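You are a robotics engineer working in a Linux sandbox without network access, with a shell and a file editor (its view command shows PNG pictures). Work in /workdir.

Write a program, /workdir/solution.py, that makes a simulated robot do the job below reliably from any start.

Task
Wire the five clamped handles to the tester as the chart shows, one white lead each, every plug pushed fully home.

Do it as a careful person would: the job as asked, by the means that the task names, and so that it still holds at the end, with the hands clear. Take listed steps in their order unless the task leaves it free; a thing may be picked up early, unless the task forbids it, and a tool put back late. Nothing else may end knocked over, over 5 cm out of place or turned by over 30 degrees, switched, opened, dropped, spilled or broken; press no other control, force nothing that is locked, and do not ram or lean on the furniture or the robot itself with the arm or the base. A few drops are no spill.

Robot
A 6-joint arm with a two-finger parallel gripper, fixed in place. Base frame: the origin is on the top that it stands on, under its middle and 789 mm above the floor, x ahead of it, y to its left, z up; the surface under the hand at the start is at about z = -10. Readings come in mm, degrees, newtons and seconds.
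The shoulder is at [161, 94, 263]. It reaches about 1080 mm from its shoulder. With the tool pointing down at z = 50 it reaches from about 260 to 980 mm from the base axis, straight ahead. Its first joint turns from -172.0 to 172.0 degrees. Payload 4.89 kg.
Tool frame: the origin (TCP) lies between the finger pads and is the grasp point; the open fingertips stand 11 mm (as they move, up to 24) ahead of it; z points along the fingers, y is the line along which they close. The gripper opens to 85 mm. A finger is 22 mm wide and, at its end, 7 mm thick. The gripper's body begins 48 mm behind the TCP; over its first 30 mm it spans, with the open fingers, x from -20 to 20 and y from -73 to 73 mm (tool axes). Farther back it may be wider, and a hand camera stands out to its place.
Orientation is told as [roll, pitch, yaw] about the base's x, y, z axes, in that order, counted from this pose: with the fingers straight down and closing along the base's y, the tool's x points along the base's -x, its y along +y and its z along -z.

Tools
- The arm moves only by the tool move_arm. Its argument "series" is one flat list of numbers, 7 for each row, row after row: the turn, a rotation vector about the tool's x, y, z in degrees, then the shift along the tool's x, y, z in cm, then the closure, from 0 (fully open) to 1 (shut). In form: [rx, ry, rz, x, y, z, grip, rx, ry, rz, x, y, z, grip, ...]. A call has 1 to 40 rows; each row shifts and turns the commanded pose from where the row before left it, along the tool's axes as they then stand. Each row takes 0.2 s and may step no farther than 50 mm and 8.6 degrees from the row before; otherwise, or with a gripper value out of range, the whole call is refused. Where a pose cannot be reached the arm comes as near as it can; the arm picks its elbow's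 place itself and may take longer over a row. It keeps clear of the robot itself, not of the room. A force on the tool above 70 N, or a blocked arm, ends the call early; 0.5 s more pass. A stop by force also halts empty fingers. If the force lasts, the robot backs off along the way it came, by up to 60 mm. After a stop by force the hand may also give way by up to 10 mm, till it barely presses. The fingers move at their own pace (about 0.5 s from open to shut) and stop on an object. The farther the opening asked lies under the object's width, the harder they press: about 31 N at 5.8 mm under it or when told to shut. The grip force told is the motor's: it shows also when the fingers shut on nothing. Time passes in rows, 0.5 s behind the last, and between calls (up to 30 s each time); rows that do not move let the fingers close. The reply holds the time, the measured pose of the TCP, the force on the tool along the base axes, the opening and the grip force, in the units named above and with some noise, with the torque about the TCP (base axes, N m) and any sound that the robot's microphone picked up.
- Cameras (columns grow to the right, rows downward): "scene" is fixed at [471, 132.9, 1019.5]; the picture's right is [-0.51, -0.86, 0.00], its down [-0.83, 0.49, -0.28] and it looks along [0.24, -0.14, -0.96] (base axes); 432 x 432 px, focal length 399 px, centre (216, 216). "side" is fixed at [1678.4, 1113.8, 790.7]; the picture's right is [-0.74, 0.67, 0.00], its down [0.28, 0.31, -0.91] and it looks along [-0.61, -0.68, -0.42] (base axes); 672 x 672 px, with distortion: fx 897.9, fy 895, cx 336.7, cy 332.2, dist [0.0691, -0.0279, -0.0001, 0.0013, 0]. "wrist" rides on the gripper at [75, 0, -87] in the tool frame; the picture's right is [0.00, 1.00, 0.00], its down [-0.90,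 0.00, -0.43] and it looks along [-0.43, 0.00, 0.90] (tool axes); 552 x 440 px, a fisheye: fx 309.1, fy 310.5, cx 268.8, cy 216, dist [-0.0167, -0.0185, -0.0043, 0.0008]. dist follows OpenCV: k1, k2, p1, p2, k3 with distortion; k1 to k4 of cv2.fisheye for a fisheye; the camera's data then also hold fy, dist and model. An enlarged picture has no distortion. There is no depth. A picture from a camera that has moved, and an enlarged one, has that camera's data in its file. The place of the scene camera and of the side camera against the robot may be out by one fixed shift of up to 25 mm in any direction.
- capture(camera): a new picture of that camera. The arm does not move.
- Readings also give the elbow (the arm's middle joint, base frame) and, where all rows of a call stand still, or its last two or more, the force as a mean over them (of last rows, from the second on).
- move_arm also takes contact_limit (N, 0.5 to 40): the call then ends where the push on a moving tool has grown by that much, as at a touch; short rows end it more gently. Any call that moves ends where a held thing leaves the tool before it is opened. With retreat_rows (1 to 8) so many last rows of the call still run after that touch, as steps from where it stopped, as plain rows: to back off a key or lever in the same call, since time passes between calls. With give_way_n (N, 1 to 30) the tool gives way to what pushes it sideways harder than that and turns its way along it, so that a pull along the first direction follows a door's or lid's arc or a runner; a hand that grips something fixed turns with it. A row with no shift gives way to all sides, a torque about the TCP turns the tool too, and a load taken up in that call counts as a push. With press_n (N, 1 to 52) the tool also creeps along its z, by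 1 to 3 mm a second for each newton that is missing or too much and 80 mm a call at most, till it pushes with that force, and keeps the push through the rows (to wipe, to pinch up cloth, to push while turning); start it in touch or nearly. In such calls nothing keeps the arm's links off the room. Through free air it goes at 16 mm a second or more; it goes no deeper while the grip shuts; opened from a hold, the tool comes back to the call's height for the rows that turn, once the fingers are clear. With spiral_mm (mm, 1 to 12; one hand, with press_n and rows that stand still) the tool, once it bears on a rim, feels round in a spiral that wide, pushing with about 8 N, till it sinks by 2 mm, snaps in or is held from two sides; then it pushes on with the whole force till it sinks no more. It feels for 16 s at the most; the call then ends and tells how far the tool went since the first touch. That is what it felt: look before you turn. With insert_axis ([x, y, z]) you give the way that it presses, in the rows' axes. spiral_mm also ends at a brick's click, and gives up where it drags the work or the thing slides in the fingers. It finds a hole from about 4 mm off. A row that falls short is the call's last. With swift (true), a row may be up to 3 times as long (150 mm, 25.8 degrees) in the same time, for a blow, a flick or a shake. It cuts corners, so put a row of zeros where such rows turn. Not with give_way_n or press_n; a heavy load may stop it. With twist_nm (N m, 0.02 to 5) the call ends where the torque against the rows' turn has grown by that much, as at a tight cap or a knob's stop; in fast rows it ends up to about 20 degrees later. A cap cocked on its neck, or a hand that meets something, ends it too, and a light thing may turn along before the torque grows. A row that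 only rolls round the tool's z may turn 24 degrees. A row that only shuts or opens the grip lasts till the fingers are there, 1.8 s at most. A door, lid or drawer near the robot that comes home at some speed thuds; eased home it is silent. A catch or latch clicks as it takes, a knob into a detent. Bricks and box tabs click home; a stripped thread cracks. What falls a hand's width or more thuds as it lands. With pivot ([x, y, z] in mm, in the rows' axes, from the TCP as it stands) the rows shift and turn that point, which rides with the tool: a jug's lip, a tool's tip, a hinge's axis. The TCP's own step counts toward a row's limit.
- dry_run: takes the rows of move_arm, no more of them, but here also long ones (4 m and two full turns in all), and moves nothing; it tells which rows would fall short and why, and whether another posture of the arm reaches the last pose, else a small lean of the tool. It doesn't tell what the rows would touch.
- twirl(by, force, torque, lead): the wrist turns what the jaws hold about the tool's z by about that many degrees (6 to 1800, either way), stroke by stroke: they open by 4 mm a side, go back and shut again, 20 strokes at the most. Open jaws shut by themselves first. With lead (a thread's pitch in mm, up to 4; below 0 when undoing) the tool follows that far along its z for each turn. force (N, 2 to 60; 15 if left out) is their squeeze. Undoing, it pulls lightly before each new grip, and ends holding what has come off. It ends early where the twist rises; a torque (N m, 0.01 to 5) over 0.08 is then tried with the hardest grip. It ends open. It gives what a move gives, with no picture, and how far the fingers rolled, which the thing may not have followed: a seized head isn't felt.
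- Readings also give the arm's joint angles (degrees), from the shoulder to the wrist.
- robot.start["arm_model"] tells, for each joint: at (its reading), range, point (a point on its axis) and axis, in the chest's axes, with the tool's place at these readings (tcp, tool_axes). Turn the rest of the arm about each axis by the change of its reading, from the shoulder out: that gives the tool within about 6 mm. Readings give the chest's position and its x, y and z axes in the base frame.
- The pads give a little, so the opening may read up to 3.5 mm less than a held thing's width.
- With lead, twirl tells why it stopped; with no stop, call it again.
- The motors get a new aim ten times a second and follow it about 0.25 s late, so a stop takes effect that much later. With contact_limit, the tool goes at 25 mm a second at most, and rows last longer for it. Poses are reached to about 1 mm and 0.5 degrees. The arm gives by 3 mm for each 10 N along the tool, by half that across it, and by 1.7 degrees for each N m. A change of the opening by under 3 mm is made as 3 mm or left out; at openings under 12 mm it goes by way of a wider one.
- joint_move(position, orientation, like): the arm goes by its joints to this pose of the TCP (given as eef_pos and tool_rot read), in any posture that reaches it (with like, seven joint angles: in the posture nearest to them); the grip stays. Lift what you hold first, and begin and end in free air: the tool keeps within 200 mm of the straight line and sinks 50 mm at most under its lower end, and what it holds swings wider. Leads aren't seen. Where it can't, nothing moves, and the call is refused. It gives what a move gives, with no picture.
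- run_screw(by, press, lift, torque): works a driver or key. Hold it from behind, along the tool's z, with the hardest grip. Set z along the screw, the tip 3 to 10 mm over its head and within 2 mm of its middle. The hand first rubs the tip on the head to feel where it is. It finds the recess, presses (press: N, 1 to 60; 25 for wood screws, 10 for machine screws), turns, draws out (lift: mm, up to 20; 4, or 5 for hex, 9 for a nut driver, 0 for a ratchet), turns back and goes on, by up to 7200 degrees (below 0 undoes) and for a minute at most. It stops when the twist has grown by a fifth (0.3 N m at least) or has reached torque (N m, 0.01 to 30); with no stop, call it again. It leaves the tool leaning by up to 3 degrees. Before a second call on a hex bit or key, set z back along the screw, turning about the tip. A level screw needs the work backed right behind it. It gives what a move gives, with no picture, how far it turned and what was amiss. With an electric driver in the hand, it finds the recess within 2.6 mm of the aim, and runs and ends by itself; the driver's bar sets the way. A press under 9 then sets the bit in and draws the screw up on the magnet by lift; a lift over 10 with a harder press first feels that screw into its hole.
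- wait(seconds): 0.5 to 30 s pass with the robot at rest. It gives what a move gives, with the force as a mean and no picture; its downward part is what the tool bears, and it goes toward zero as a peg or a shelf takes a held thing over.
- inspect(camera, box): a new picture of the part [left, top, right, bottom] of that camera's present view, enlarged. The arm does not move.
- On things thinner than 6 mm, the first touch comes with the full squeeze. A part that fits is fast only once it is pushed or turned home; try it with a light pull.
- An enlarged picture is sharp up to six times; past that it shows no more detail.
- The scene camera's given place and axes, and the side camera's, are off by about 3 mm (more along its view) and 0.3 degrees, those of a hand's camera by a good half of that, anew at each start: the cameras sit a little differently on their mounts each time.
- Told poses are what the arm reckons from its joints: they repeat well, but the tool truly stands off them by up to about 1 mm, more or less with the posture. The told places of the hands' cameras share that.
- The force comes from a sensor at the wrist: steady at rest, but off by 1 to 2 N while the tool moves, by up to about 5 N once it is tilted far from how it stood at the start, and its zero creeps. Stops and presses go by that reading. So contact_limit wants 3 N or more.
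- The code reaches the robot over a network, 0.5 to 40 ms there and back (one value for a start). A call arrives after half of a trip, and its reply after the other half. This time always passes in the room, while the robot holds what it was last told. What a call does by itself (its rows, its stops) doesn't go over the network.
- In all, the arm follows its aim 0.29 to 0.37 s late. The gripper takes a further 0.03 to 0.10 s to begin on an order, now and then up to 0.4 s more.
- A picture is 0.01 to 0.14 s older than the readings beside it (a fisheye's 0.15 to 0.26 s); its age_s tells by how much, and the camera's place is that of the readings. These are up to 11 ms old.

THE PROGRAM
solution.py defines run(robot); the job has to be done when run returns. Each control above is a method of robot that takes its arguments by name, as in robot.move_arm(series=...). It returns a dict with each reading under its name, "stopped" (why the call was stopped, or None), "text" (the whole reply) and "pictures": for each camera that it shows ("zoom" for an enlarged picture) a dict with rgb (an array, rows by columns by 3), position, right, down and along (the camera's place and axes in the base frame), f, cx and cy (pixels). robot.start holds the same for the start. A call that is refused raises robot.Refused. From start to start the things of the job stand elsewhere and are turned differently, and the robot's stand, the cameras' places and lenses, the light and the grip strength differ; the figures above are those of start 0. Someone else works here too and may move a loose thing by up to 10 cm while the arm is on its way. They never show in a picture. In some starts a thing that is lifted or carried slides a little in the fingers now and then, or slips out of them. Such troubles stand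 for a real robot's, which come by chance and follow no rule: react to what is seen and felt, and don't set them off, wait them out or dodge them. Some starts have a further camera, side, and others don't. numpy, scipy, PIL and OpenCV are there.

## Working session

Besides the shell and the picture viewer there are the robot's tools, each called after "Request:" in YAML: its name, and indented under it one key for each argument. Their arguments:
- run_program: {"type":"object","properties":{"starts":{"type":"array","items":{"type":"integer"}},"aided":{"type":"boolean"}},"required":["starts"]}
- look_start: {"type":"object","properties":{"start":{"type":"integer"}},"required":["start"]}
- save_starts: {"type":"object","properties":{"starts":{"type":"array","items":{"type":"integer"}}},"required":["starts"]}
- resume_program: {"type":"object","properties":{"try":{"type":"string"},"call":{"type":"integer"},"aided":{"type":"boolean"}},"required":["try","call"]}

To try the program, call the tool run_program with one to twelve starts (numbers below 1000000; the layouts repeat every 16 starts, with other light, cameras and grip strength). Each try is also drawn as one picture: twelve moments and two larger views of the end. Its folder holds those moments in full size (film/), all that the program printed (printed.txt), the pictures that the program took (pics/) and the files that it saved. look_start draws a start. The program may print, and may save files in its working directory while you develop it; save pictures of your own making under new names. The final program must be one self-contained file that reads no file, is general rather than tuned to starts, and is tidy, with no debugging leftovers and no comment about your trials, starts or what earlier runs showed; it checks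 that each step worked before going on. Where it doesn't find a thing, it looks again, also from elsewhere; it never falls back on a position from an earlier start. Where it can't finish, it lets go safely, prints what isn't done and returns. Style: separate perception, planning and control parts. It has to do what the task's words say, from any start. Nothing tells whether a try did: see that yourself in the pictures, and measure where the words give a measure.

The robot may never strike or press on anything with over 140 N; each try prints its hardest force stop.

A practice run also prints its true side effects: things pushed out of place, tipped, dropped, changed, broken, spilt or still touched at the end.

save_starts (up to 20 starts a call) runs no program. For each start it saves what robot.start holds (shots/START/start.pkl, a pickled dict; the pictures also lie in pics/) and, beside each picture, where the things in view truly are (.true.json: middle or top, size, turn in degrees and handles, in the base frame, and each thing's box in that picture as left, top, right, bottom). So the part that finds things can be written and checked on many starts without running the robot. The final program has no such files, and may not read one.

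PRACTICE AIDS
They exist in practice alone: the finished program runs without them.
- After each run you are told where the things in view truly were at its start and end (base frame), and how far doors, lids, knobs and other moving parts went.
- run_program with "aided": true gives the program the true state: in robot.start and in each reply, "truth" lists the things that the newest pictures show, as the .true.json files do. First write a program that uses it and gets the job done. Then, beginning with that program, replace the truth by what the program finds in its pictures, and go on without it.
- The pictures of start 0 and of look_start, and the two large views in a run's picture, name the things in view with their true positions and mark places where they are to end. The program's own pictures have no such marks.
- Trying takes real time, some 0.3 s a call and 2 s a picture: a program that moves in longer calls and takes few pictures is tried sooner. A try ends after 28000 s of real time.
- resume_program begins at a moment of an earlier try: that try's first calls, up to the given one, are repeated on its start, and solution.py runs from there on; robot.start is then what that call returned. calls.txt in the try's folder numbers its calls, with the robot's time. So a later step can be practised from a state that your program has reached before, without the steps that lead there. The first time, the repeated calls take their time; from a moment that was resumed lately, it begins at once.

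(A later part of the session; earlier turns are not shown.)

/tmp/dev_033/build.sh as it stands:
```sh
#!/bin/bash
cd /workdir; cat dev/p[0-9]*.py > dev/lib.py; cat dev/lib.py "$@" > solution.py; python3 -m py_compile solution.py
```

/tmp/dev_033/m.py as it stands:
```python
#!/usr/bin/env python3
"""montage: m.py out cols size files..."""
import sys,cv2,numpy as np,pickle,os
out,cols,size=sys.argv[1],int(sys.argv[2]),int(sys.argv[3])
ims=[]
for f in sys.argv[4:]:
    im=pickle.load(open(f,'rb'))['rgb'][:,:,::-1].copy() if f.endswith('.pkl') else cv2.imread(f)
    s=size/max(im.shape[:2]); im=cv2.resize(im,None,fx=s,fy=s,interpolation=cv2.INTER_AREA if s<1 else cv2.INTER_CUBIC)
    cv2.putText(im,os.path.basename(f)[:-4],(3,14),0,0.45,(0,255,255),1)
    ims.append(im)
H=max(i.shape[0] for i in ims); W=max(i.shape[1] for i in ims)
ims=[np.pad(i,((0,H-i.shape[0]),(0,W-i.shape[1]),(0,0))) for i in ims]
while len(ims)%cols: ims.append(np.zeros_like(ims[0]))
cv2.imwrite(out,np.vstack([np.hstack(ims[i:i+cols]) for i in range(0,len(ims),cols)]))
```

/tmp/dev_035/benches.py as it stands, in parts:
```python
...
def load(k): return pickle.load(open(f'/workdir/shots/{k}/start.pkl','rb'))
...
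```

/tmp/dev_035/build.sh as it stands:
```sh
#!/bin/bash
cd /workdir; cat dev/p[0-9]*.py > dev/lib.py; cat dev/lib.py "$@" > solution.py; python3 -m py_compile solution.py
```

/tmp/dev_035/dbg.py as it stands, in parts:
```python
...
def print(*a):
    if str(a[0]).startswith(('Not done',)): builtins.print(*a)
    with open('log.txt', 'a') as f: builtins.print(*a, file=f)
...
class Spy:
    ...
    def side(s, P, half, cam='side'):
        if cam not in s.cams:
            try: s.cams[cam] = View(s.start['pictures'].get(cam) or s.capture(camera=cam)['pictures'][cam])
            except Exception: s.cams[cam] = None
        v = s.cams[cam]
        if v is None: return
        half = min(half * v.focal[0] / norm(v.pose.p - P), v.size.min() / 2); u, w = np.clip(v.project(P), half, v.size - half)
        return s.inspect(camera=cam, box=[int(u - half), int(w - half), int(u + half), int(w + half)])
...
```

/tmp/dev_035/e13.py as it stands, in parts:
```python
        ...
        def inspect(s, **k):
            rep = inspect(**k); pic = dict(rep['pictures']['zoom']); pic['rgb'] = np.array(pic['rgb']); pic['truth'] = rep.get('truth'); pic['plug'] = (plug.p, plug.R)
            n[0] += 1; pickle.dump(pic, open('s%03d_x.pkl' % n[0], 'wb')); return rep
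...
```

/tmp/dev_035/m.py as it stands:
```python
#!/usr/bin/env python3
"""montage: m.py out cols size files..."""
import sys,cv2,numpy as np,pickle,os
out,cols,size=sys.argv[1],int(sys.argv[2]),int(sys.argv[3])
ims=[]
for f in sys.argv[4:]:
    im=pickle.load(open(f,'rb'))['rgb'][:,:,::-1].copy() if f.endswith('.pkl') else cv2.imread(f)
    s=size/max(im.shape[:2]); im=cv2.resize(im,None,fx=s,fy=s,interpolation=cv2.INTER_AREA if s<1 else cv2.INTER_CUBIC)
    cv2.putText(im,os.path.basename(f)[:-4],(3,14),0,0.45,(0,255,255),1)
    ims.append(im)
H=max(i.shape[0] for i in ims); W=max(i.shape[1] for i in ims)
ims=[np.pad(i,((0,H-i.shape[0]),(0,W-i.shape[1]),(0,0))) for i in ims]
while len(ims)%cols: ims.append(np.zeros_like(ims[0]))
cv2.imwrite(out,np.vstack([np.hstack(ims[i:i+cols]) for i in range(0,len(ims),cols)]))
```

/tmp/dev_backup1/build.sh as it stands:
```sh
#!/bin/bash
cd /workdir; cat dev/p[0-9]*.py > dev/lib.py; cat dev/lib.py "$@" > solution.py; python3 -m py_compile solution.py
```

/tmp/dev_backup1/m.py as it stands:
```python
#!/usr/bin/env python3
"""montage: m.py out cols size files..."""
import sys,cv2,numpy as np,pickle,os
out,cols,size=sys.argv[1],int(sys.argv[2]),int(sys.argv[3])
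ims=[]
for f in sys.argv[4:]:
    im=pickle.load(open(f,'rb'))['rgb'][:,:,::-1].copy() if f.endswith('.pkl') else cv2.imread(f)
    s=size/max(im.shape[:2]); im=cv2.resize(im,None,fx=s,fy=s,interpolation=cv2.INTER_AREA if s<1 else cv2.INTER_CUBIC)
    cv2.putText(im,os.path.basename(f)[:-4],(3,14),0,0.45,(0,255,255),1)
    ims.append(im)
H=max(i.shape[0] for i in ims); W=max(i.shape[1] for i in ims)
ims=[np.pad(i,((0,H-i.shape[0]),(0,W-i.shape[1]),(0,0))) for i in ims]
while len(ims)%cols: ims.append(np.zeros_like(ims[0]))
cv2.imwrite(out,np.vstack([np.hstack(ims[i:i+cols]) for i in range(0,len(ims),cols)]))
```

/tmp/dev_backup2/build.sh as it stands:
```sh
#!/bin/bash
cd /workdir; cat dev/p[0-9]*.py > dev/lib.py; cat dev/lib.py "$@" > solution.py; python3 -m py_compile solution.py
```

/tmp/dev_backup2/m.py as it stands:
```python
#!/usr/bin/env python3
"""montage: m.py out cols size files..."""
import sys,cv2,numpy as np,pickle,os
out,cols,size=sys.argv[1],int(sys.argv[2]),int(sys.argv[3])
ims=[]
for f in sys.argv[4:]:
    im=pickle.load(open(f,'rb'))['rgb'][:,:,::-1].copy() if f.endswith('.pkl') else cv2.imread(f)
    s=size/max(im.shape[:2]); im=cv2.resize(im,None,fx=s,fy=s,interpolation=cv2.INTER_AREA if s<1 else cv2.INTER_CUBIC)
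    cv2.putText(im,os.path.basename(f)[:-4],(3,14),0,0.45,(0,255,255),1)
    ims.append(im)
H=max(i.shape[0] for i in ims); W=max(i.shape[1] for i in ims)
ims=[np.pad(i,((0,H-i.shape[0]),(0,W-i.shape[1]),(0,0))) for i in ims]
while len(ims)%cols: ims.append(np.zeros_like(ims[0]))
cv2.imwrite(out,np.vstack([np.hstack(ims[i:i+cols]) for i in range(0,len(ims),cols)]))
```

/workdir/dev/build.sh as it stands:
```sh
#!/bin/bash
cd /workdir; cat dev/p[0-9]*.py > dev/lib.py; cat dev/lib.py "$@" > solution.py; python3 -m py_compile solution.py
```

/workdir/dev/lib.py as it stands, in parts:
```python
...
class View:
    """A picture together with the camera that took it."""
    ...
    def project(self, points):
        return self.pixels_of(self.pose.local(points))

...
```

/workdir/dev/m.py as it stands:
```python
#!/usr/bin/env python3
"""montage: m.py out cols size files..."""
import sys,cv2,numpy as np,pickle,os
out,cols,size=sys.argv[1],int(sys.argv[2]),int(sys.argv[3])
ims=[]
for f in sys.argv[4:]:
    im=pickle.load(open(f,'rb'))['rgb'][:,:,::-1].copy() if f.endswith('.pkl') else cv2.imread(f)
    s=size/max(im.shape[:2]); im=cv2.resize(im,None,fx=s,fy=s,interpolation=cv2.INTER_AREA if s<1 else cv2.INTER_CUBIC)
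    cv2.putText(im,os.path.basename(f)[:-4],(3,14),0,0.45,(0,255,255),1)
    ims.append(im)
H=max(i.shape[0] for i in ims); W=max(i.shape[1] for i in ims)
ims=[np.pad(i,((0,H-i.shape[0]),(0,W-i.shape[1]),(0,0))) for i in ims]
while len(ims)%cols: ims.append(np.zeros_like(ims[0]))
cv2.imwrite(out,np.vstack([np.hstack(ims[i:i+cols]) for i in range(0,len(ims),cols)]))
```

Request:
run_program:
  starts: [72,73,78,79,80,81,82,83,84,85,86,87]

```text
start 72: the program ran to its end; ended at 970 s after 442 calls; force stops 0; side effects: none; picture: runs/035_start72/film.png
truly, at the start (base frame, mm): white lead middle [660.0, -800.0, -5.0]; white plug middle [755.0, -749.0, -2.0], turned 129.0 degrees; white plug middle [730.0, -718.0, -2.0], turned 129.0 degrees; white lead middle [562.0, -809.0, -5.0]; white plug middle [658.0, -714.0, -2.0], turned 124.0 degrees; white plug middle [599.0, -776.0, -2.0], turned 129.0 degrees; white lead middle [530.0, -673.0, -5.0]; white plug middle [605.0, -590.0, -2.0], turned 125.0 degrees; white plug middle [609.0, -638.0, -2.0], turned 153.0 degrees; white lead middle [253.0, -375.0, -6.0]; white plug middle [354.0, -303.0, -2.0], turned 142.0 degrees; white plug middle [295.0, -295.0, -2.0], turned 134.0 degrees; white lead middle [156.0, -231.0, -5.0]; white plug middle [275.0, -240.0, -2.0], turned 110.0 degrees; white plug middle [226.0, -141.0, -2.0], turned 93.0 degrees
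truly, at the end (base frame, mm): white lead middle [326.0, -486.0, 157.0]; white plug middle [327.0, -585.0, 185.0], turned 131.0 degrees; white plug middle [326.0, -428.0, 54.0], turned 121.0 degrees; white lead middle [275.0, -474.0, 118.0]; white plug middle [365.0, -474.0, 54.0], turned 120.0 degrees; white plug middle [249.0, -494.0, 185.0], turned 60.0 degrees; white lead middle [423.0, -586.0, 172.0]; white plug middle [404.0, -519.0, 54.0], turned 120.0 degrees; white plug middle [405.0, -677.0, 185.0], turned -49.0 degrees; white lead middle [349.0, -522.0, 123.0]; white plug middle [288.0, -540.0, 185.0], turned -49.0 degrees; white plug middle [443.0, -565.0, 54.0], turned 121.0 degrees; white lead middle [409.0, -634.0, 117.0]; white plug middle [366.0, -631.0, 185.0], turned 131.0 degrees; white plug middle [482.0, -610.0, 54.0], turned 30.0 degrees
Port 1 is wired.
Port 2 is wired.
Port 3 is wired.
Port 4 is wired.
Port 5 is wired.

start 73: the program ran to its end; ended at 893 s after 419 calls; force stops 0; side effects: none; picture: runs/035_start73/film.png
truly, at the start (base frame, mm): white lead middle [1040.0, 53.0, -2.0]; white plug middle [1063.0, 165.0, 2.0], turned 173.0 degrees; white plug middle [1007.0, 152.0, 2.0], turned -171.0 degrees; white lead middle [940.0, 6.0, -2.0]; white plug middle [991.0, 101.0, 2.0], turned 162.0 degrees; white plug middle [953.0, 113.0, 2.0], turned 162.0 degrees; white lead middle [924.0, 79.0, -1.0]; white plug middle [904.0, 185.0, 2.0], turned -159.0 degrees; white plug middle [867.0, 171.0, 2.0], turned -159.0 degrees; white lead middle [457.0, -23.0, -1.0]; white plug middle [462.0, 72.0, 2.0], turned -161.0 degrees; white plug middle [437.0, 90.0, 2.0], turned 178.0 degrees; white lead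 middle [419.0, 31.0, -2.0]; white plug middle [391.0, 135.0, 2.0], turned -154.0 degrees; white plug middle [355.0, 118.0, 2.0], turned -154.0 degrees
truly, at the end (base frame, mm): white lead middle [596.0, 29.0, 166.0]; white plug middle [675.0, -35.0, 189.0], turned -178.0 degrees; white plug middle [553.0, 63.0, 58.0], turned 171.0 degrees; white lead middle [532.0, 29.0, 148.0]; white plug middle [555.0, -38.0, 189.0], turned 22.0 degrees; white plug middle [613.0, 65.0, 58.0], turned 171.0 degrees; white lead middle [695.0, 22.0, 192.0]; white plug middle [795.0, -32.0, 189.0], turned 2.0 degrees; white plug middle [673.0, 66.0, 58.0], turned 171.0 degrees; white lead middle [654.0, 11.0, 133.0]; white plug middle [615.0, -37.0, 189.0], turned -44.0 degrees; white plug middle [733.0, 68.0, 58.0], turned -99.0 degrees; white lead middle [786.0, 23.0, 161.0]; white plug middle [735.0, -34.0, 189.0], turned 92.0 degrees; white plug middle [793.0, 70.0, 58.0], turned 172.0 degrees
Port 1 is wired.
Port 2 is wired.
Port 3 is wired.
Port 4 is wired.
Port 5 is wired.

start 78: the program ran to its end; ended at 971 s after 419 calls; force stops 0; side effects: none; picture: runs/035_start78/film.png
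truly, at the start (base frame, mm): white lead middle [661.0, -788.0, -3.0]; white plug middle [745.0, -725.0, 0.0], turned 127.0 degrees; white plug middle [724.0, -700.0, 0.0], turned 144.0 degrees; white lead middle [525.0, -762.0, -4.0]; white plug middle [654.0, -728.0, 0.0], turned 91.0 degrees; white plug middle [580.0, -729.0, 0.0], turned 100.0 degrees; white lead middle [574.0, -609.0, -3.0]; white plug middle [675.0, -552.0, 0.0], turned 142.0 degrees; white plug middle [581.0, -488.0, 0.0], turned 168.0 degrees; white lead middle [228.0, -355.0, -4.0]; white plug middle [284.0, -312.0, 0.0], turned 161.0 degrees; white plug middle [275.0, -246.0, 0.0], turned -179.0 degrees; white lead middle [160.0, -174.0, -3.0]; white plug middle [243.0, -242.0, 0.0], turned 57.0 degrees; white plug middle [278.0, -166.0, 0.0], turned 89.0 degrees; finished handle number eleven minus button middle [-139.0, -383.0, 27.0], slid to -0.0 (shut 0.0, open 1.0)
truly, at the end (base frame, mm): white lead middle [310.0, -445.0, 187.0]; white plug middle [338.0, -556.0, 187.0], turned -46.0 degrees; white plug middle [331.0, -399.0, 56.0], turned 123.0 degrees; white lead middle [298.0, -472.0, 121.0]; white plug middle [257.0, -467.0, 187.0], turned 63.0 degrees; white plug middle [372.0, -443.0, 56.0], turned 123.0 degrees; white lead middle [458.0, -598.0, 162.0]; white plug middle [379.0, -600.0, 187.0], turned 43.0 degrees; white plug middle [494.0, -575.0, 56.0], turned 123.0 degrees; white lead middle [402.0, -530.0, 183.0]; white plug middle [419.0, -645.0, 187.0], turned -137.0 degrees; white plug middle [413.0, -487.0, 56.0], turned 124.0 degrees; white lead middle [373.0, -479.0, 155.0]; white plug middle [297.0, -512.0, 187.0], turned 42.0 degrees; white plug middle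 [453.0, -531.0, 56.0], turned 121.0 degrees
truly, parts that move: finished handle number eleven minus button slides from 0 (shut) to 1 (open) mm: -0 at the start, -0 to -0 on the way, -0 at the end; finished handle number eleven power button slides from 0 (shut) to 1 (open) mm: -0 at the start, -0 to -0 on the way, -0 at the end; finished handle number eleven plus button slides from 0 (shut) to 1 (open) mm: -0 at the start, -0 to -0 on the way, -0 at the end
Port 1 is wired.
Port 2 is wired.
Port 3 is wired.
Port 4 is wired.
Port 5 is wired.

start 79: the program ran to its end; ended at 781 s after 360 calls; force stops 0; side effects: none; picture: runs/035_start79/film.png
truly, at the start (base frame, mm): white lead middle [991.0, -220.0, 1.0]; white plug middle [996.0, -103.0, 3.0], turned -161.0 degrees; white plug middle [976.0, -138.0, 4.0], turned 170.0 degrees; white lead middle [942.0, -143.0, 2.0]; white plug middle [978.0, -42.0, 3.0], turned 168.0 degrees; white plug middle [939.0, -34.0, 3.0], turned 170.0 degrees; white lead middle [874.0, -127.0, 0.0]; white plug middle [865.0, -4.0, 3.0], turned -139.0 degrees; white plug middle [809.0, -61.0, 3.0], turned -172.0 degrees; white lead middle [411.0, -83.0, 1.0]; white plug middle [458.0, 17.0, 3.0], turned 164.0 degrees; white plug middle [422.0, 22.0, 3.0], turned 164.0 degrees; white lead middle [346.0, -107.0, 0.0]; white plug middle [348.0, -3.0, 3.0], turned -171.0 degrees; white plug middle [309.0, -2.0, 3.0], turned -169.0 degrees
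truly, at the end (base frame, mm): white lead middle [567.0, -139.0, 165.0]; white plug middle [626.0, -228.0, 190.0], turned -97.0 degrees; white plug middle [519.0, -112.0, 59.0], turned 163.0 degrees; white lead middle [512.0, -136.0, 168.0]; white plug middle [506.0, -213.0, 190.0], turned 102.0 degrees; white plug middle [579.0, -119.0, 59.0], turned 163.0 degrees; white lead middle [659.0, -168.0, 192.0]; white plug middle [745.0, -242.0, 190.0], turned -7.0 degrees; white plug middle [638.0, -126.0, 59.0], turned 163.0 degrees; white lead middle [637.0, -212.0, 144.0]; white plug middle [566.0, -220.0, 190.0], turned 173.0 degrees; white plug middle [698.0, -134.0, 59.0], turned 74.0 degrees; white lead middle [732.0, -228.0, 139.0]; white plug middle [757.0, -141.0, 59.0], turned 163.0 degrees; white plug middle [685.0, -235.0, 190.0], turned -6.0 degrees
Port 1 is wired.
Port 2 is wired.
Port 3 is wired.
Port 4 is wired.
Port 5 is wired.

start 80: the program ran to its end; ended at 818 s after 383 calls; force stops 0; side effects: none; picture: runs/035_start80/film.png
truly, at the start (base frame, mm): white lead middle [1053.0, 21.0, -7.0]; white plug middle [1012.0, 135.0, -3.0], turned -154.0 degrees; white plug middle [1017.0, 99.0, -3.0], turned -172.0 degrees; white lead middle [1013.0, -43.0, -7.0]; white plug middle [1001.0, 72.0, -3.0], turned -173.0 degrees; white plug middle [922.0, 7.0, -3.0], turned -109.0 degrees; white lead middle [920.0, 3.0, -5.0]; white plug middle [908.0, 120.0, -3.0], turned -146.0 degrees; white plug middle [836.0, 71.0, -3.0], turned -170.0 degrees; white lead middle [442.0, -88.0, -7.0]; white plug middle [467.0, 2.0, -3.0], turned -144.0 degrees; white plug middle [409.0, 10.0, -3.0], turned -173.0 degrees; white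 lead middle [336.0, 10.0, -6.0]; white plug middle [452.0, 49.0, -3.0], turned 119.0 degrees; white plug middle [391.0, 79.0, -3.0], turned 130.0 degrees
truly, at the end (base frame, mm): white lead middle [593.0, -102.0, 161.0]; white plug middle [546.0, -26.0, 53.0], turned 173.0 degrees; white plug middle [672.0, -119.0, 184.0], turned 94.0 degrees; white lead middle [542.0, -79.0, 134.0]; white plug middle [552.0, -127.0, 184.0], turned -76.0 degrees; white plug middle [606.0, -22.0, 53.0], turned 173.0 degrees; white lead middle [733.0, -41.0, 164.0]; white plug middle [792.0, -112.0, 184.0], turned 94.0 degrees; white plug middle [666.0, -19.0, 53.0], turned 174.0 degrees; white lead middle [676.0, -78.0, 144.0]; white plug middle [612.0, -123.0, 184.0], turned -176.0 degrees; white plug middle [725.0, -15.0, 53.0], turned 173.0 degrees; white lead middle [724.0, -51.0, 132.0]; white plug middle [732.0, -116.0, 184.0], turned 6.0 degrees; white plug middle [785.0, -11.0, 53.0], turned 173.0 degrees
Port 1 is wired.
Port 2 is wired.
Port 3 is wired.
Port 4 is wired.
Port 5 is wired.

start 81: the program ran to its end; ended at 1101 s after 492 calls; force stops 0; side effects: none; picture: runs/035_start81/film.png
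truly, at the start (base frame, mm): white lead middle [681.0, -787.0, -3.0]; white plug middle [773.0, -755.0, 0.0], turned 137.0 degrees; white plug middle [762.0, -701.0, 0.0], turned 136.0 degrees; white lead middle [632.0, -688.0, -2.0]; white plug middle [741.0, -642.0, 0.0], turned 106.0 degrees; white plug middle [693.0, -612.0, 0.0], turned 122.0 degrees; white lead middle [569.0, -684.0, -1.0]; white plug middle [632.0, -630.0, 1.0], turned 119.0 degrees; white plug middle [657.0, -608.0, 0.0], turned 119.0 degrees; white lead middle [239.0, -373.0, -3.0]; white plug middle [330.0, -306.0, 0.0], turned 125.0 degrees; white plug middle [287.0, -303.0, 0.0], turned 148.0 degrees; white lead middle [107.0, -369.0, -4.0]; white plug middle [185.0, -321.0, 0.0], turned 141.0 degrees; white plug middle [173.0, -266.0, 0.0], turned 123.0 degrees; wire tool rest middle [-175.0, -776.0, 21.0], turned -45.0 degrees
truly, at the end (base frame, mm): white lead middle [362.0, -496.0, 147.0]; white plug middle [350.0, -572.0, 187.0], turned 133.0 degrees; white plug middle [342.0, -416.0, 56.0], turned 123.0 degrees; white lead middle [300.0, -438.0, 127.0]; white plug middle [268.0, -484.0, 187.0], turned -117.0 degrees; white plug middle [383.0, -459.0, 56.0], turned 34.0 degrees; white lead middle [395.0, -554.0, 182.0]; white plug middle [432.0, -660.0, 187.0], turned -47.0 degrees; white plug middle [424.0, -503.0, 56.0], turned 124.0 degrees; white lead middle [374.0, -500.0, 129.0]; white plug middle [309.0, -528.0, 187.0], turned -47.0 degrees; white plug middle [465.0, -547.0, 56.0], turned 123.0 degrees; white lead middle [438.0, -584.0, 122.0]; white plug middle [390.0, -616.0, 187.0], turned -164.0 degrees; white plug middle [506.0, -591.0, 56.0], turned -58.0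 degrees
truly, parts that move: finished handle number eleven power button slides from 0 (shut) to 1 (open) mm: -0 at the start, -0 to -0 on the way, -0 at the end; finished handle number eleven mode button slides from 0 (shut) to 1 (open) mm: -0 at the start, -0 to -0 on the way, -0 at the end; finished handle number eleven plus button slides from 0 (shut) to 1 (open) mm: -0 at the start, -0 to -0 on the way, -0 at the end; finished handle number eleven minus button slides from 0 (shut) to 1 (open) mm: -0 at the start, -0 to -0 on the way, -0 at the end
Trying again: a plug does not lie where it was expected.
Port 1 is wired.
Port 2 is wired.
Port 3 is wired.
Port 4 is wired.
Port 5 is wired.

start 82: the program ran to its end; ended at 1123 s after 488 calls; force stops 0; side effects: none; picture: runs/035_start82/film.png
truly, at the start (base frame, mm): white lead middle [1007.0, -96.0, 5.0]; white plug middle [1016.0, -10.0, 4.0], turned -150.0 degrees; white plug middle [1039.0, 10.0, 3.0], turned 160.0 degrees; white lead middle [978.0, -72.0, -1.0]; white plug middle [969.0, 56.0, 3.0], turned 161.0 degrees; white plug middle [979.0, -13.0, 3.0], turned 140.0 degrees; white lead middle [891.0, -40.0, 0.0]; white plug middle [892.0, 70.0, 3.0], turned -179.0 degrees; white plug middle [858.0, 45.0, 3.0], turned 149.0 degrees; white lead middle [439.0, -65.0, 16.0]; white plug middle [486.0, 20.0, 3.0], turned -175.0 degrees; white plug middle [366.0, -16.0, 3.0], turned -152.0 degrees; white lead middle [411.0, 48.0, -1.0]; white plug middle [406.0, 142.0, 3.0], turned -161.0 degrees; white plug middle [348.0, 152.0, 3.0], turned -143.0 degrees
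truly, at the end (base frame, mm): white lead middle [593.0, -38.0, 156.0]; white plug middle [554.0, 9.0, 59.0], turned -14.0 degrees; white plug middle [669.0, -98.0, 190.0], turned -4.0 degrees; white lead middle [561.0, -39.0, 126.0]; white plug middle [549.0, -92.0, 190.0], turned -160.0 degrees; white plug middle [614.0, 6.0, 58.0], turned 167.0 degrees; white lead middle [716.0, -54.0, 157.0]; white plug middle [788.0, -106.0, 189.0], turned 177.0 degrees; white plug middle [674.0, 3.0, 59.0], turned 167.0 degrees; white lead middle [689.0, -25.0, 153.0]; white plug middle [609.0, -95.0, 190.0], turned -21.0 degrees; white plug middle [734.0, -1.0, 59.0], turned 167.0 degrees; white lead middle [769.0, -81.0, 125.0]; white plug middle [794.0, -4.0, 59.0], turned -14.0 degrees; white plug middle [728.0, -101.0, 190.0], turned -93.0 degrees
Port 1 is wired.
Trying again: a plug does not lie where it was expected.
Port 2 is wired.
Port 3 is wired.
Port 4 is wired.
Trying again: there is no room to grasp the lead.
Port 5 is wired.

start 83: the program ran to its end; ended at 791 s after 386 calls; force stops 0; side effects: none; picture: runs/035_start83/film.png
truly, at the start (base frame, mm): white lead middle [695.0, -779.0, -1.0]; white plug middle [783.0, -723.0, 2.0], turned 108.0 degrees; white plug middle [759.0, -697.0, 2.0], turned 145.0 degrees; white lead middle [647.0, -723.0, -1.0]; white plug middle [698.0, -639.0, 2.0], turned 157.0 degrees; white plug middle [692.0, -620.0, 2.0], turned 148.0 degrees; white lead middle [650.0, -567.0, 2.0]; white plug middle [740.0, -513.0, 5.0], turned 82.0 degrees; white plug middle [691.0, -513.0, 2.0], turned 66.0 degrees; white lead middle [265.0, -415.0, 2.0]; white plug middle [337.0, -322.0, 2.0],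 turned 176.0 degrees; white plug middle [268.0, -315.0, 2.0], turned 171.0 degrees; white lead middle [270.0, -274.0, -1.0]; white plug middle [308.0, -185.0, 2.0], turned 179.0 degrees; white plug middle [298.0, -163.0, 2.0], turned 163.0 degrees
truly, at the end (base frame, mm): white lead middle [385.0, -450.0, 163.0]; white plug middle [399.0, -548.0, 189.0], turned 138.0 degrees; white plug middle [378.0, -393.0, 59.0], turned 128.0 degrees; white lead middle [340.0, -444.0, 128.0]; white plug middle [310.0, -468.0, 189.0], turned 157.0 degrees; white plug middle [423.0, -433.0, 59.0], turned 37.0 degrees; white lead middle [472.0, -553.0, 145.0]; white plug middle [489.0, -629.0, 189.0], turned 138.0 degrees; white plug middle [468.0, -473.0, 58.0], turned 125.0 degrees; white lead middle [412.0, -480.0, 129.0]; white plug middle [355.0, -508.0, 190.0], turned -42.0 degrees; white plug middle [512.0, -513.0, 58.0], turned 128.0 degrees; white lead middle [485.0, -611.0, 139.0]; white plug middle [557.0, -553.0, 59.0], turned 128.0 degrees; white plug middle [444.0, -589.0, 189.0], turned -42.0 degrees
Port 1 is wired.
Port 2 is wired.
Port 3 is wired.
Port 4 is wired.
Port 5 is wired.

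start 84: the program ran to its end; ended at 798 s after 378 calls; force stops 1, the hardest at 94 N; side effects: none; picture: runs/035_start84/film.png
truly, at the start (base frame, mm): white lead middle [1044.0, -82.0, 3.0]; white plug middle [1075.0, 23.0, 6.0], turned 172.0 degrees; white plug middle [1036.0, 24.0, 6.0], turned 174.0 degrees; white lead middle [1002.0, -67.0, 3.0]; white plug middle [994.0, 40.0, 6.0], turned -170.0 degrees; white plug middle [956.0, 30.0, 6.0], turned -164.0 degrees; white lead middle [849.0, -47.0, 3.0]; white plug middle [867.0, 29.0, 6.0], turned 135.0 degrees; white plug middle [866.0, 59.0, 6.0], turned 130.0 degrees; white lead middle [416.0, -65.0, 2.0]; white plug middle [457.0, -8.0, 6.0], turned -131.0 degrees; white plug middle [407.0, 59.0, 6.0], turned -171.0 degrees; white lead middle [351.0, -205.0, 2.0]; white plug middle [430.0, -146.0, 6.0], turned 104.0 degrees; white plug middle [331.0, -85.0, 6.0], turned -180.0 degrees; finished handle number eleven middle [216.0, -379.0, 17.0], turned 34.0 degrees
truly, at the end (base frame, mm): white lead middle [607.0, -100.0, 149.0]; white plug middle [671.0, -150.0, 193.0], turned -177.0 degrees; white plug middle [548.0, -52.0, 62.0], turned 171.0 degrees; white lead middle [496.0, -112.0, 140.0]; white plug middle [551.0, -154.0, 194.0], turned 111.0 degrees; white plug middle [441.0, -141.0, 10.0], turned 97.0 degrees; white lead middle [733.0, -92.0, 153.0]; white plug middle [791.0, -146.0, 193.0], turned 92.0 degrees; white plug middle [668.0, -48.0, 62.0], turned 171.0 degrees; white lead middle [700.0, -107.0, 192.0]; white plug middle [611.0, -152.0, 193.0], turned -178.0 degrees; white plug middle [728.0, -46.0, 62.0], turned 172.0 degrees; white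 lead middle [708.0, -84.0, 143.0]; white plug middle [732.0, -148.0, 193.0], turned 3.0 degrees; white plug middle [788.0, -44.0, 62.0], turned 172.0 degrees
Port 1 is wired.
Port 2 is wired.
Port 3 is wired.
Port 4 is wired.
Trying again: the arm stopped: stopped in row 10: the force on the tool passed its limit at 94 N (the readings are from after the stop); the commanded pose is now the measured one.
Port 5 is wired.
Not done: a plug was heard to come out again.

start 85: the program ran to its end; ended at 1035 s after 480 calls; force stops 1, the hardest at 70 N; side effects: none; picture: runs/035_start85/film.png
truly, at the start (base frame, mm): white lead middle [1058.0, -142.0, -7.0]; white plug middle [1076.0, -38.0, -3.0], turned 162.0 degrees; white plug middle [1045.0, -36.0, -3.0], turned -173.0 degrees; white lead middle [973.0, -195.0, -7.0]; white plug middle [1012.0, -133.0, -3.0], turned 169.0 degrees; white plug middle [980.0, -80.0, -3.0], turned -156.0 degrees; white lead middle [865.0, -15.0, -3.0]; white plug middle [801.0, 48.0, -3.0], turned -153.0 degrees; white plug middle [791.0, 59.0, 10.0], turned -179.0 degrees; white lead middle [428.0, -134.0, -6.0]; white plug middle [447.0, -43.0, -3.0], turned -168.0 degrees; white plug middle [489.0, -54.0, -3.0], turned 151.0 degrees; white lead middle [320.0, -159.0, -7.0]; white plug middle [375.0, -86.0, -3.0], turned 150.0 degrees; white plug middle [318.0, -35.0, -3.0], turned 146.0 degrees
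truly, at the end (base frame, mm): white lead middle [566.0, -136.0, 178.0]; white plug middle [665.0, -190.0, 184.0], turned -4.0 degrees; white plug middle [553.0, -80.0, 53.0], turned 167.0 degrees; white lead middle [537.0, -136.0, 119.0]; white plug middle [545.0, -182.0, 184.0], turned -73.0 degrees; white plug middle [612.0, -84.0, 53.0], turned 166.0 degrees; white lead middle [754.0, -106.0, 133.0]; white plug middle [725.0, -194.0, 184.0], turned -3.0 degrees; white plug middle [792.0, -97.0, 53.0], turned 167.0 degrees; white lead middle [708.0, -145.0, 165.0]; white plug middle [785.0, -198.0, 183.0], turned 86.0 degrees; white plug middle [672.0, -88.0, 53.0], turned 166.0 degrees; white lead middle [678.0, -185.0, 145.0]; white plug middle [605.0, -186.0, 184.0], turned 86.0 degrees; white plug middle [732.0, -93.0, 53.0], turned 76.0 degrees
Trying again: the cord lies under the plug.
Port 1 is wired.
Port 2 is wired.
Port 3 is wired.
Port 4 is wired.
Port 5 is wired.

start 86: the program ran to its end; ended at 937 s after 435 calls; force stops 0; side effects: none; picture: runs/035_start86/film.png
truly, at the start (base frame, mm): white lead middle [676.0, -760.0, -7.0]; white plug middle [771.0, -736.0, -3.0], turned 144.0 degrees; white plug middle [734.0, -648.0, -3.0], turned 119.0 degrees; white lead middle [565.0, -800.0, -7.0]; white plug middle [609.0, -750.0, -3.0], turned 167.0 degrees; white plug middle [607.0, -718.0, -3.0], turned 152.0 degrees; white lead middle [584.0, -587.0, -6.0]; white plug middle [682.0, -547.0, -3.0], turned 95.0 degrees; white plug middle [656.0, -520.0, -3.0], turned 96.0 degrees; white lead middle [188.0, -387.0, -7.0]; white plug middle [279.0, -371.0, -3.0], turned 143.0 degrees; white plug middle [276.0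, -302.0, -3.0], turned 115.0 degrees; white lead middle [144.0, -204.0, -7.0]; white plug middle [221.0, -265.0, -3.0], turned 108.0 degrees; white plug middle [267.0, -158.0, -3.0], turned 88.0 degrees
truly, at the end (base frame, mm): white lead middle [339.0, -475.0, 147.0]; white plug middle [353.0, -560.0, 184.0], turned 134.0 degrees; white plug middle [343.0, -403.0, 53.0], turned 124.0 degrees; white lead middle [293.0, -421.0, 129.0]; white plug middle [270.0, -473.0, 184.0], turned -26.0 degrees; white plug middle [385.0, -446.0, 52.0], turned 124.0 degrees; white lead middle [419.0, -560.0, 150.0]; white plug middle [436.0, -647.0, 183.0], turned 134.0 degrees; white plug middle [426.0, -489.0, 53.0], turned 123.0 degrees; white lead middle [372.0, -528.0, 115.0]; white plug middle [311.0, -517.0, 184.0], turned 134.0 degrees; white plug middle [468.0, -533.0, 53.0], turned 124.0 degrees; white lead middle [430.0, -545.0, 142.0]; white plug middle [394.0, -603.0, 184.0], turned -46.0 degrees; white plug middle [509.0, -576.0, 53.0], turned 124.0 degrees
Port 1 is wired.
Port 2 is wired.
Port 3 is wired.
Port 4 is wired.
Port 5 is wired.

start 87: the program ran to its end; ended at 1003 s after 436 calls; force stops 0; side effects: none; picture: runs/035_start87/film.png
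truly, at the start (base frame, mm): white lead middle [1062.0, -6.0, -6.0]; white plug middle [1060.0, 97.0, -3.0], turned -156.0 degrees; white plug middle [1045.0, 86.0, -4.0], turned -171.0 degrees; white lead middle [970.0, 78.0, -7.0]; white plug middle [1031.0, 176.0, -4.0], turned 168.0 degrees; white plug middle [981.0, 177.0, -4.0], turned 156.0 degrees; white lead middle [941.0, 104.0, -4.0]; white plug middle [888.0, 200.0, -4.0], turned -128.0 degrees; white plug middle [835.0, 147.0, -4.0], turned -127.0 degrees; white lead middle [373.0, -9.0, -7.0]; white plug middle [450.0, 67.0, -4.0], turned 145.0 degrees; white plug middle [417.0, 90.0, -4.0], turned 146.0 degrees; white lead middle [443.0, 91.0, -1.0]; white plug middle [401.0, 193.0, -4.0], turned 165.0 degrees; white plug middle [381.0, 141.0, -4.0], turned -109.0 degrees
truly, at the end (base frame, mm): white lead middle [610.0, 1.0, 147.0]; white plug middle [670.0, -43.0, 183.0], turned -177.0 degrees; white plug middle [546.0, 54.0, 52.0], turned 172.0 degrees; white lead middle [529.0, 15.0, 137.0]; white plug middle [550.0, -48.0, 183.0], turned 23.0 degrees; white plug middle [606.0, 56.0, 52.0], turned 172.0 degrees; white lead middle [692.0, 13.0, 168.0]; white plug middle [790.0, -39.0, 183.0], turned -87.0 degrees; white plug middle [666.0, 58.0, 52.0], turned 173.0 degrees; white lead middle [710.0, 21.0, 131.0]; white plug middle [730.0, -41.0, 183.0], turned 4.0 degrees; white plug middle [786.0, 63.0, 52.0], turned 173.0 degrees; white lead middle [623.0, 16.0, 127.0]; white plug middle [726.0, 61.0, 52.0], turned -8.0 degrees; white plug middle [610.0, -46.0, 183.0], turned -176.0 degrees
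Port 1 is wired.
Port 2 is wired.
Port 3 is wired.
Port 4 is wired.
Port 5 is wired.
```

```bash
cd /workdir; R=runs/035_start84; ls $R; ls $R/pics | wc -l; head -5 $R/calls.txt | cut -c1-300; grep -n "limit\|pop" $R/calls.txt | grep -v contact_limit | cut -c1-300 | head; tail -85 $R/calls.txt | cut -c1-160
```

```text
calls.txt
film
film.png
pics
printed.txt
solution.py
184
1 1.5 s move_arm
2 4.0 s move_arm
3 4.0 s inspect
4 7.6 s move_arm
5 7.6 s inspect
294 629.1 s move_arm
295 630.3 s move_arm
296 631.5 s move_arm
297 633.0 s move_arm
298 634.0 s move_arm
299 635.2 s move_arm
300 636.3 s move_arm
301 637.7 s move_arm
302 641.8 s move_arm
303 641.8 s inspect
304 641.8 s inspect
305 648.8 s move_arm
306 648.8 s inspect
307 649.0 s inspect
308 650.6 s move_arm
309 651.4 s move_arm
310 654.5 s move_arm
311 655.4 s move_arm
312 656.4 s move_arm
313 657.4 s move_arm
314 661.3 s move_arm
315 670.0 s move_arm
316 672.1 s move_arm
317 672.1 s inspect
318 680.1 s move_arm
319 682.8 s move_arm
320 683.6 s move_arm
321 684.7 s move_arm
322 686.3 s move_arm
323 686.3 s inspect
324 686.6 s inspect
325 688.9 s move_arm
326 688.9 s inspect
327 689.0 s inspect
328 690.2 s move_arm
329 691.1 s move_arm
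330 693.9 s move_arm
331 694.8 s move_arm
332 695.8 s move_arm
333 696.8 s move_arm
334 700.7 s move_arm
335 709.5 s move_arm
336 712.3 s move_arm
337 712.3 s inspect
338 715.8 s move_arm
339 715.9 s inspect
340 717.4 s move_arm
341 719.2 s move_arm
342 724.3 s move_arm
343 725.5 s move_arm
344 726.8 s move_arm
345 728.0 s move_arm
346 729.2 s move_arm
347 730.5 s move_arm
348 731.5 s move_arm
349 732.9 s move_arm
350 732.9 s inspect
351 735.7 s move_arm
352 736.5 s move_arm
353 737.7 s move_arm
354 739.2 s move_arm
355 739.2 s inspect
356 739.2 s inspect
357 742.1 s move_arm
358 742.1 s inspect
359 742.3 s inspect
360 743.5 s move_arm
361 744.4 s move_arm
362 747.2 s move_arm
363 748.0 s move_arm
364 749.0 s move_arm
365 750.1 s move_arm
366 779.9 s move_arm
367 780.0 s inspect
368 781.5 s move_arm
369 783.1 s move_arm
370 786.8 s move_arm
371 788.0 s move_arm
372 789.2 s move_arm
373 790.7 s move_arm
374 791.7 s move_arm
375 793.0 s move_arm
376 794.0 s move_arm
377 795.4 s move_arm
378 798.3 s move_arm
```

View /workdir/runs/035_start84/film.png

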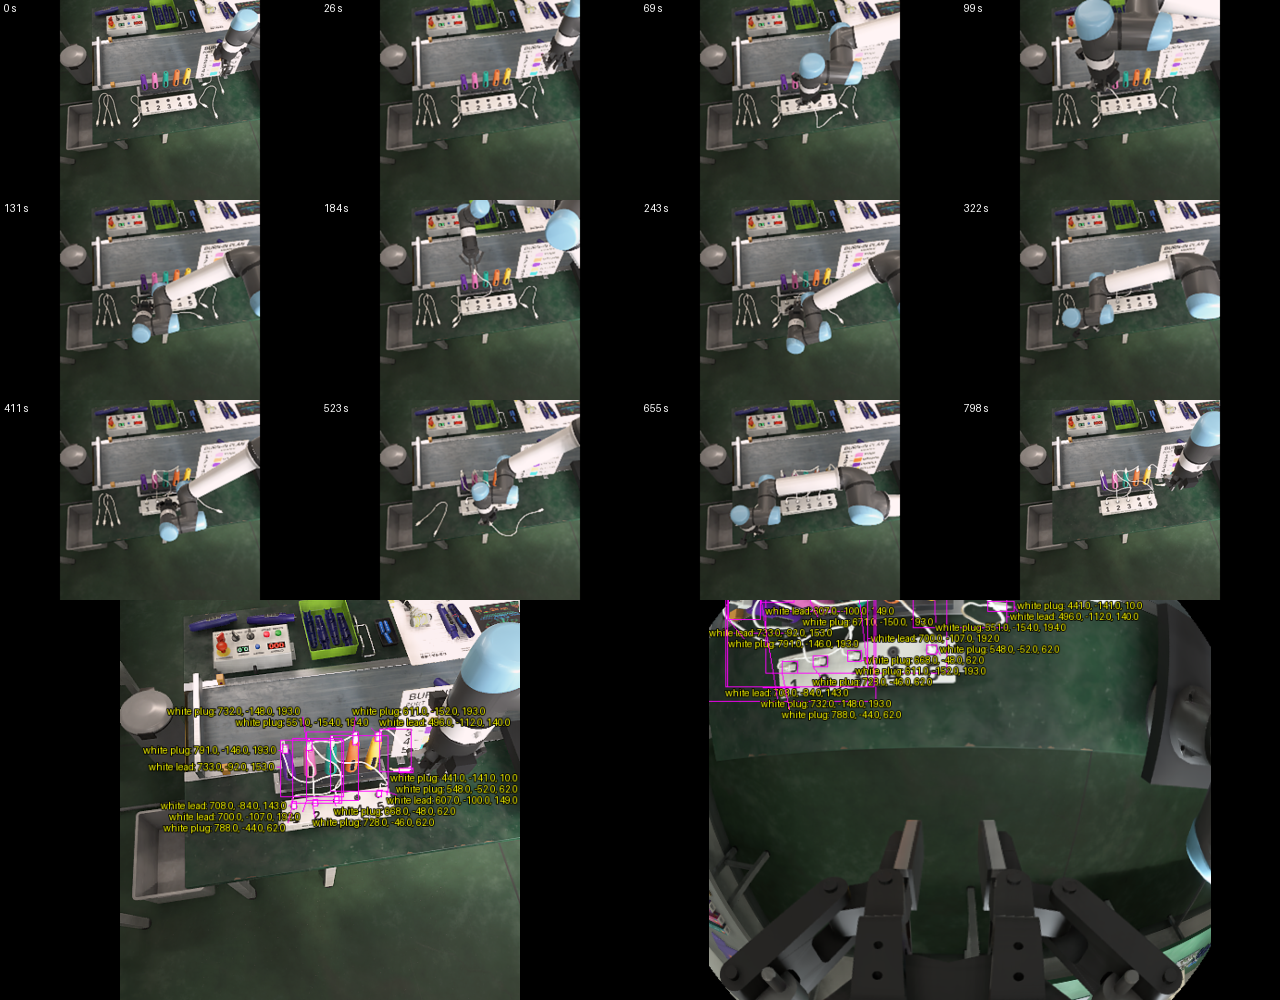

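```bash
cd /workdir && R=runs/035_start84; ls $R/pics | tail -22; ls $R/film; ls dev/*.py; cat dev/x1.py 2>/dev/null | head -40
```

```text
365_zoom.json
365_zoom.png
367_zoom.json
367_zoom.png
368_zoom.json
368_zoom.png
379_zoom.json
379_zoom.png
381_zoom.json
381_zoom.png
393_zoom.json
393_zoom.png
398_zoom.json
398_zoom.png
399_zoom.json
399_zoom.png
401_zoom.json
401_zoom.png
402_zoom.json
402_zoom.png
411_zoom.json
411_zoom.png
00_0s.png
01_26s.png
02_69s.png
03_99s.png
04_131s.png
05_184s.png
06_243s.png
07_322s.png
08_411s.png
09_523s.png
10_655s.png
11_798s.png
dev/base.py
dev/benches.py
dev/data.py
dev/dbg.py
dev/e.py
dev/e1.py
dev/e10.py
dev/e11.py
dev/e12.py
dev/e13.py
dev/e2.py
dev/e3.py
dev/e4.py
dev/e5.py
dev/e6.py
dev/e7.py
dev/e8.py
dev/e9.py
dev/e_tidy.py
dev/e_tidy2.py
dev/e_tidy3.py
dev/e_tmp.py
dev/ed.py
dev/geo.py
dev/ins.py
dev/lib.py
dev/m.py
dev/p0_head.py
dev/p1_view.py
dev/p2_rig.py
dev/p3_top.py
dev/p4_kin.py
dev/p5_plan.py
dev/p5b_grasp.py
dev/p6_ctl.py
dev/p7_job.py
dev/probe.py
dev/seat.py
dev/tr.py
dev/x1.py
dev/x2.py

def _run(robot):
    arm = Arm(robot); camera = HandCamera(robot, arm)
    space, ports, handles = Surveyor(robot, arm, camera).survey()
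    job = Job(arm, camera, space); hand = job.hand
    for skew, pitch, lean in [(18, 30, 21), (35, 45, 14), (18, 45, 14), (35, 30, 14), (35, 30, 21), (18, 45, 21), (35, 45, 21), (35, 45, 7), (18,30,14)]:
        S = job.look_over(FAR_HALF, [])
        want = angle_between(fingers_at(pitch, lean).R[:, 2], -UP)
        def best(space, s):
            return roomiest(space, [g for g in skew_grasps(s) if abs(angle_between(g.tool.R[:, 2], -UP) - want) < 0.1 and g.opening == 20 + skew / 4])
        globals()['best_grasp'] = best
        S = [s for s in S if best(space, s)]
        if not S: builtins.print(skew, pitch, 'none'); continue
        s = max(S, key=lambda s: space.bench.local(s.plug.p)[0])
        try:
            hand.pick(s); g0 = arm.gap; P = arm.aim; arm.shift(130 * UP - 30 * unit(level(P.p)), still=2)
            builtins.print(skew, pitch, lean, 'gap', g0, arm.gap, space.bench.local(P.p)); camera.close_up(arm.pose.carrying(hand.held))
            arm.travel(arm.line(P)); arm.shift(-20 * UP)
        except Setback as e: builtins.print(skew, pitch, lean, e)
        arm.set_jaws(26); arm.shift(40 * UP)
```

```bash
cd /workdir && cat > dev/x3.py <<'EOF'


def _run(robot):
    robot.capture(camera='wrist')
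    robot.inspect(camera='scene', box=[150, 130, 330, 280])
    try:
        robot.side(np.array([620., -90, 150]), 200)
    except Exception as e: builtins.print(e)
    builtins.print(robot.start['text'])
EOF
cat > dev/x3a.py <<'EOF'


def run(robot):
    import pickle
    r = robot.wait(seconds=0.5); print(r['text'])
    robot.capture(camera='wrist')
    robot.inspect(camera='scene', box=[150, 130, 330, 280])
    try:
        v = View(robot.capture(camera='side')['pictures']['side']); u, w = v.project(np.array([620., -90, 150])); h = 110
        robot.inspect(camera='side', box=[int(u - h), int(w - h), int(u + h), int(w + h)])
    except Exception as e: print(e)
EOF
dev/build.sh dev/x3a.py; python3 - <<'EOF'
import json
for n in (379,381,393,398):
    print(n, json.load(open('/workdir/runs/035_start84/pics/%d_zoom.json'%n)))
EOF
```

```text
379 {'position': [561.3, 153.7, 280.0], 'right': [0.9495, -0.3137, -0.0062], 'down': [-0.2807, -0.8579, 0.4303], 'along': [-0.1403, -0.4068, -0.9027], 'f': 518.0, 'cx': 575.0, 'cy': 218.4, 'age_s': 0.207}
381 {'position': [568.6, 78.9, 107.1], 'right': [0.9901, -0.1408, 0.0003], 'down': [-0.0483, -0.3377, 0.94], 'along': [-0.1322, -0.9307, -0.3411], 'f': 1643.0, 'cx': 280.2, 'cy': 79.8, 'age_s': 0.214}
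393 {'position': [576.0, 141.5, 119.5], 'right': [0.9898, -0.1424, 0.0062], 'down': [-0.0525, -0.3242, 0.9446], 'along': [-0.1325, -0.9353, -0.3284], 'f': 1822.3, 'cx': 280.7, 'cy': 233.5, 'age_s': 0.212}
398 {'position': [367.7, -96.4, 403.1], 'right': [0.9997, 0.0238, -0.0111], 'down': [0.025, -0.9915, 0.1283], 'along': [-0.0079, -0.1284, -0.9917], 'f': 622.7, 'cx': 417.0, 'cy': 503.9, 'age_s': 0.201}
```

Request:
resume_program:
  try: "035_start84"
  call: 351

```text
start 84: the program ran to its end; ended at 737 s after 5 calls; force stops 1, the hardest at 94 N; side effects: none; picture: runs/036_start84/film.png
truly, at the start (base frame, mm): white lead middle [1044.0, -82.0, 3.0]; white plug middle [1075.0, 23.0, 6.0], turned 172.0 degrees; white plug middle [1036.0, 24.0, 6.0], turned 174.0 degrees; white lead middle [1002.0, -67.0, 3.0]; white plug middle [994.0, 40.0, 6.0], turned -170.0 degrees; white plug middle [956.0, 30.0, 6.0], turned -164.0 degrees; white lead middle [849.0, -47.0, 3.0]; white plug middle [867.0, 29.0, 6.0], turned 135.0 degrees; white plug middle [866.0, 59.0, 6.0], turned 130.0 degrees; white lead middle [416.0, -65.0, 2.0]; white plug middle [457.0, -8.0, 6.0], turned -131.0 degrees; white plug middle [407.0, 59.0, 6.0], turned -171.0 degrees; white lead middle [351.0, -205.0, 2.0]; white plug middle [430.0, -146.0, 6.0], turned 104.0 degrees; white plug middle [331.0, -85.0, 6.0], turned -180.0 degrees; finished handle number eleven middle [216.0, -379.0, 17.0], turned 34.0 degrees
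truly, at the end (base frame, mm): white lead middle [425.0, -62.0, 45.0]; white plug middle [274.0, 26.0, 6.0], turned 55.0 degrees; white plug middle [548.0, -52.0, 62.0], turned 171.0 degrees; white lead middle [496.0, -112.0, 140.0]; white plug middle [551.0, -154.0, 194.0], turned 111.0 degrees; white plug middle [441.0, -141.0, 10.0], turned 97.0 degrees; white lead middle [734.0, -92.0, 153.0]; white plug middle [791.0, -146.0, 193.0], turned 92.0 degrees; white plug middle [668.0, -48.0, 62.0], turned 171.0 degrees; white lead middle [701.0, -107.0, 193.0]; white plug middle [611.0, -152.0, 193.0], turned -178.0 degrees; white plug middle [728.0, -46.0, 62.0], turned 172.0 degrees; white lead middle [710.0, -84.0, 143.0]; white plug middle [732.0, -148.0, 193.0], turned 3.0 degrees; white plug middle [788.0, -44.0, 62.0], turned 172.0 degrees; finished handle number eleven middle [216.0, -379.0, 17.0], turned 34.0 degrees
t: 736.7
eef_pos: [405.2, -114.3, 256.2]
tool_rot: [1.6, 13.4, -87.9]
force: [0.4, 0.7, 0.3]
mean force: [0.31, 0.57, 0.36]
moment: [-0.12, 0.04, 0.03]
finger_gap: 30.7
grip_force: 0.1
joint angles: [-47.2, -13.0, 0.0, 128.6, 106.4, 80.1, 40.1]
elbow: [-0.0, 75.0, 676.9]
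chest position: [0.1, -0.0, 263.0]
chest axes: [[1.0, 0.0, 0.0], [0.0, 1.0, 0.0], [0.0, 0.0, 1.0]]
stops so far: 1, the hardest at 94 N
```

```bash
cd /workdir && ls runs/036_start84/pics | tail -8; R=runs/035_start84/pics; python3 dev/m.py v/a.png 3 440 $R/379_zoom.png $R/381_zoom.png $R/393_zoom.png $(ls runs/036_start84/pics/*.png | tail -4 | grep -v side)
```

```text
397_wrist.json
397_wrist.png
398_zoom.json
398_zoom.png
399_side.json
399_side.png
400_zoom.json
400_zoom.png
```

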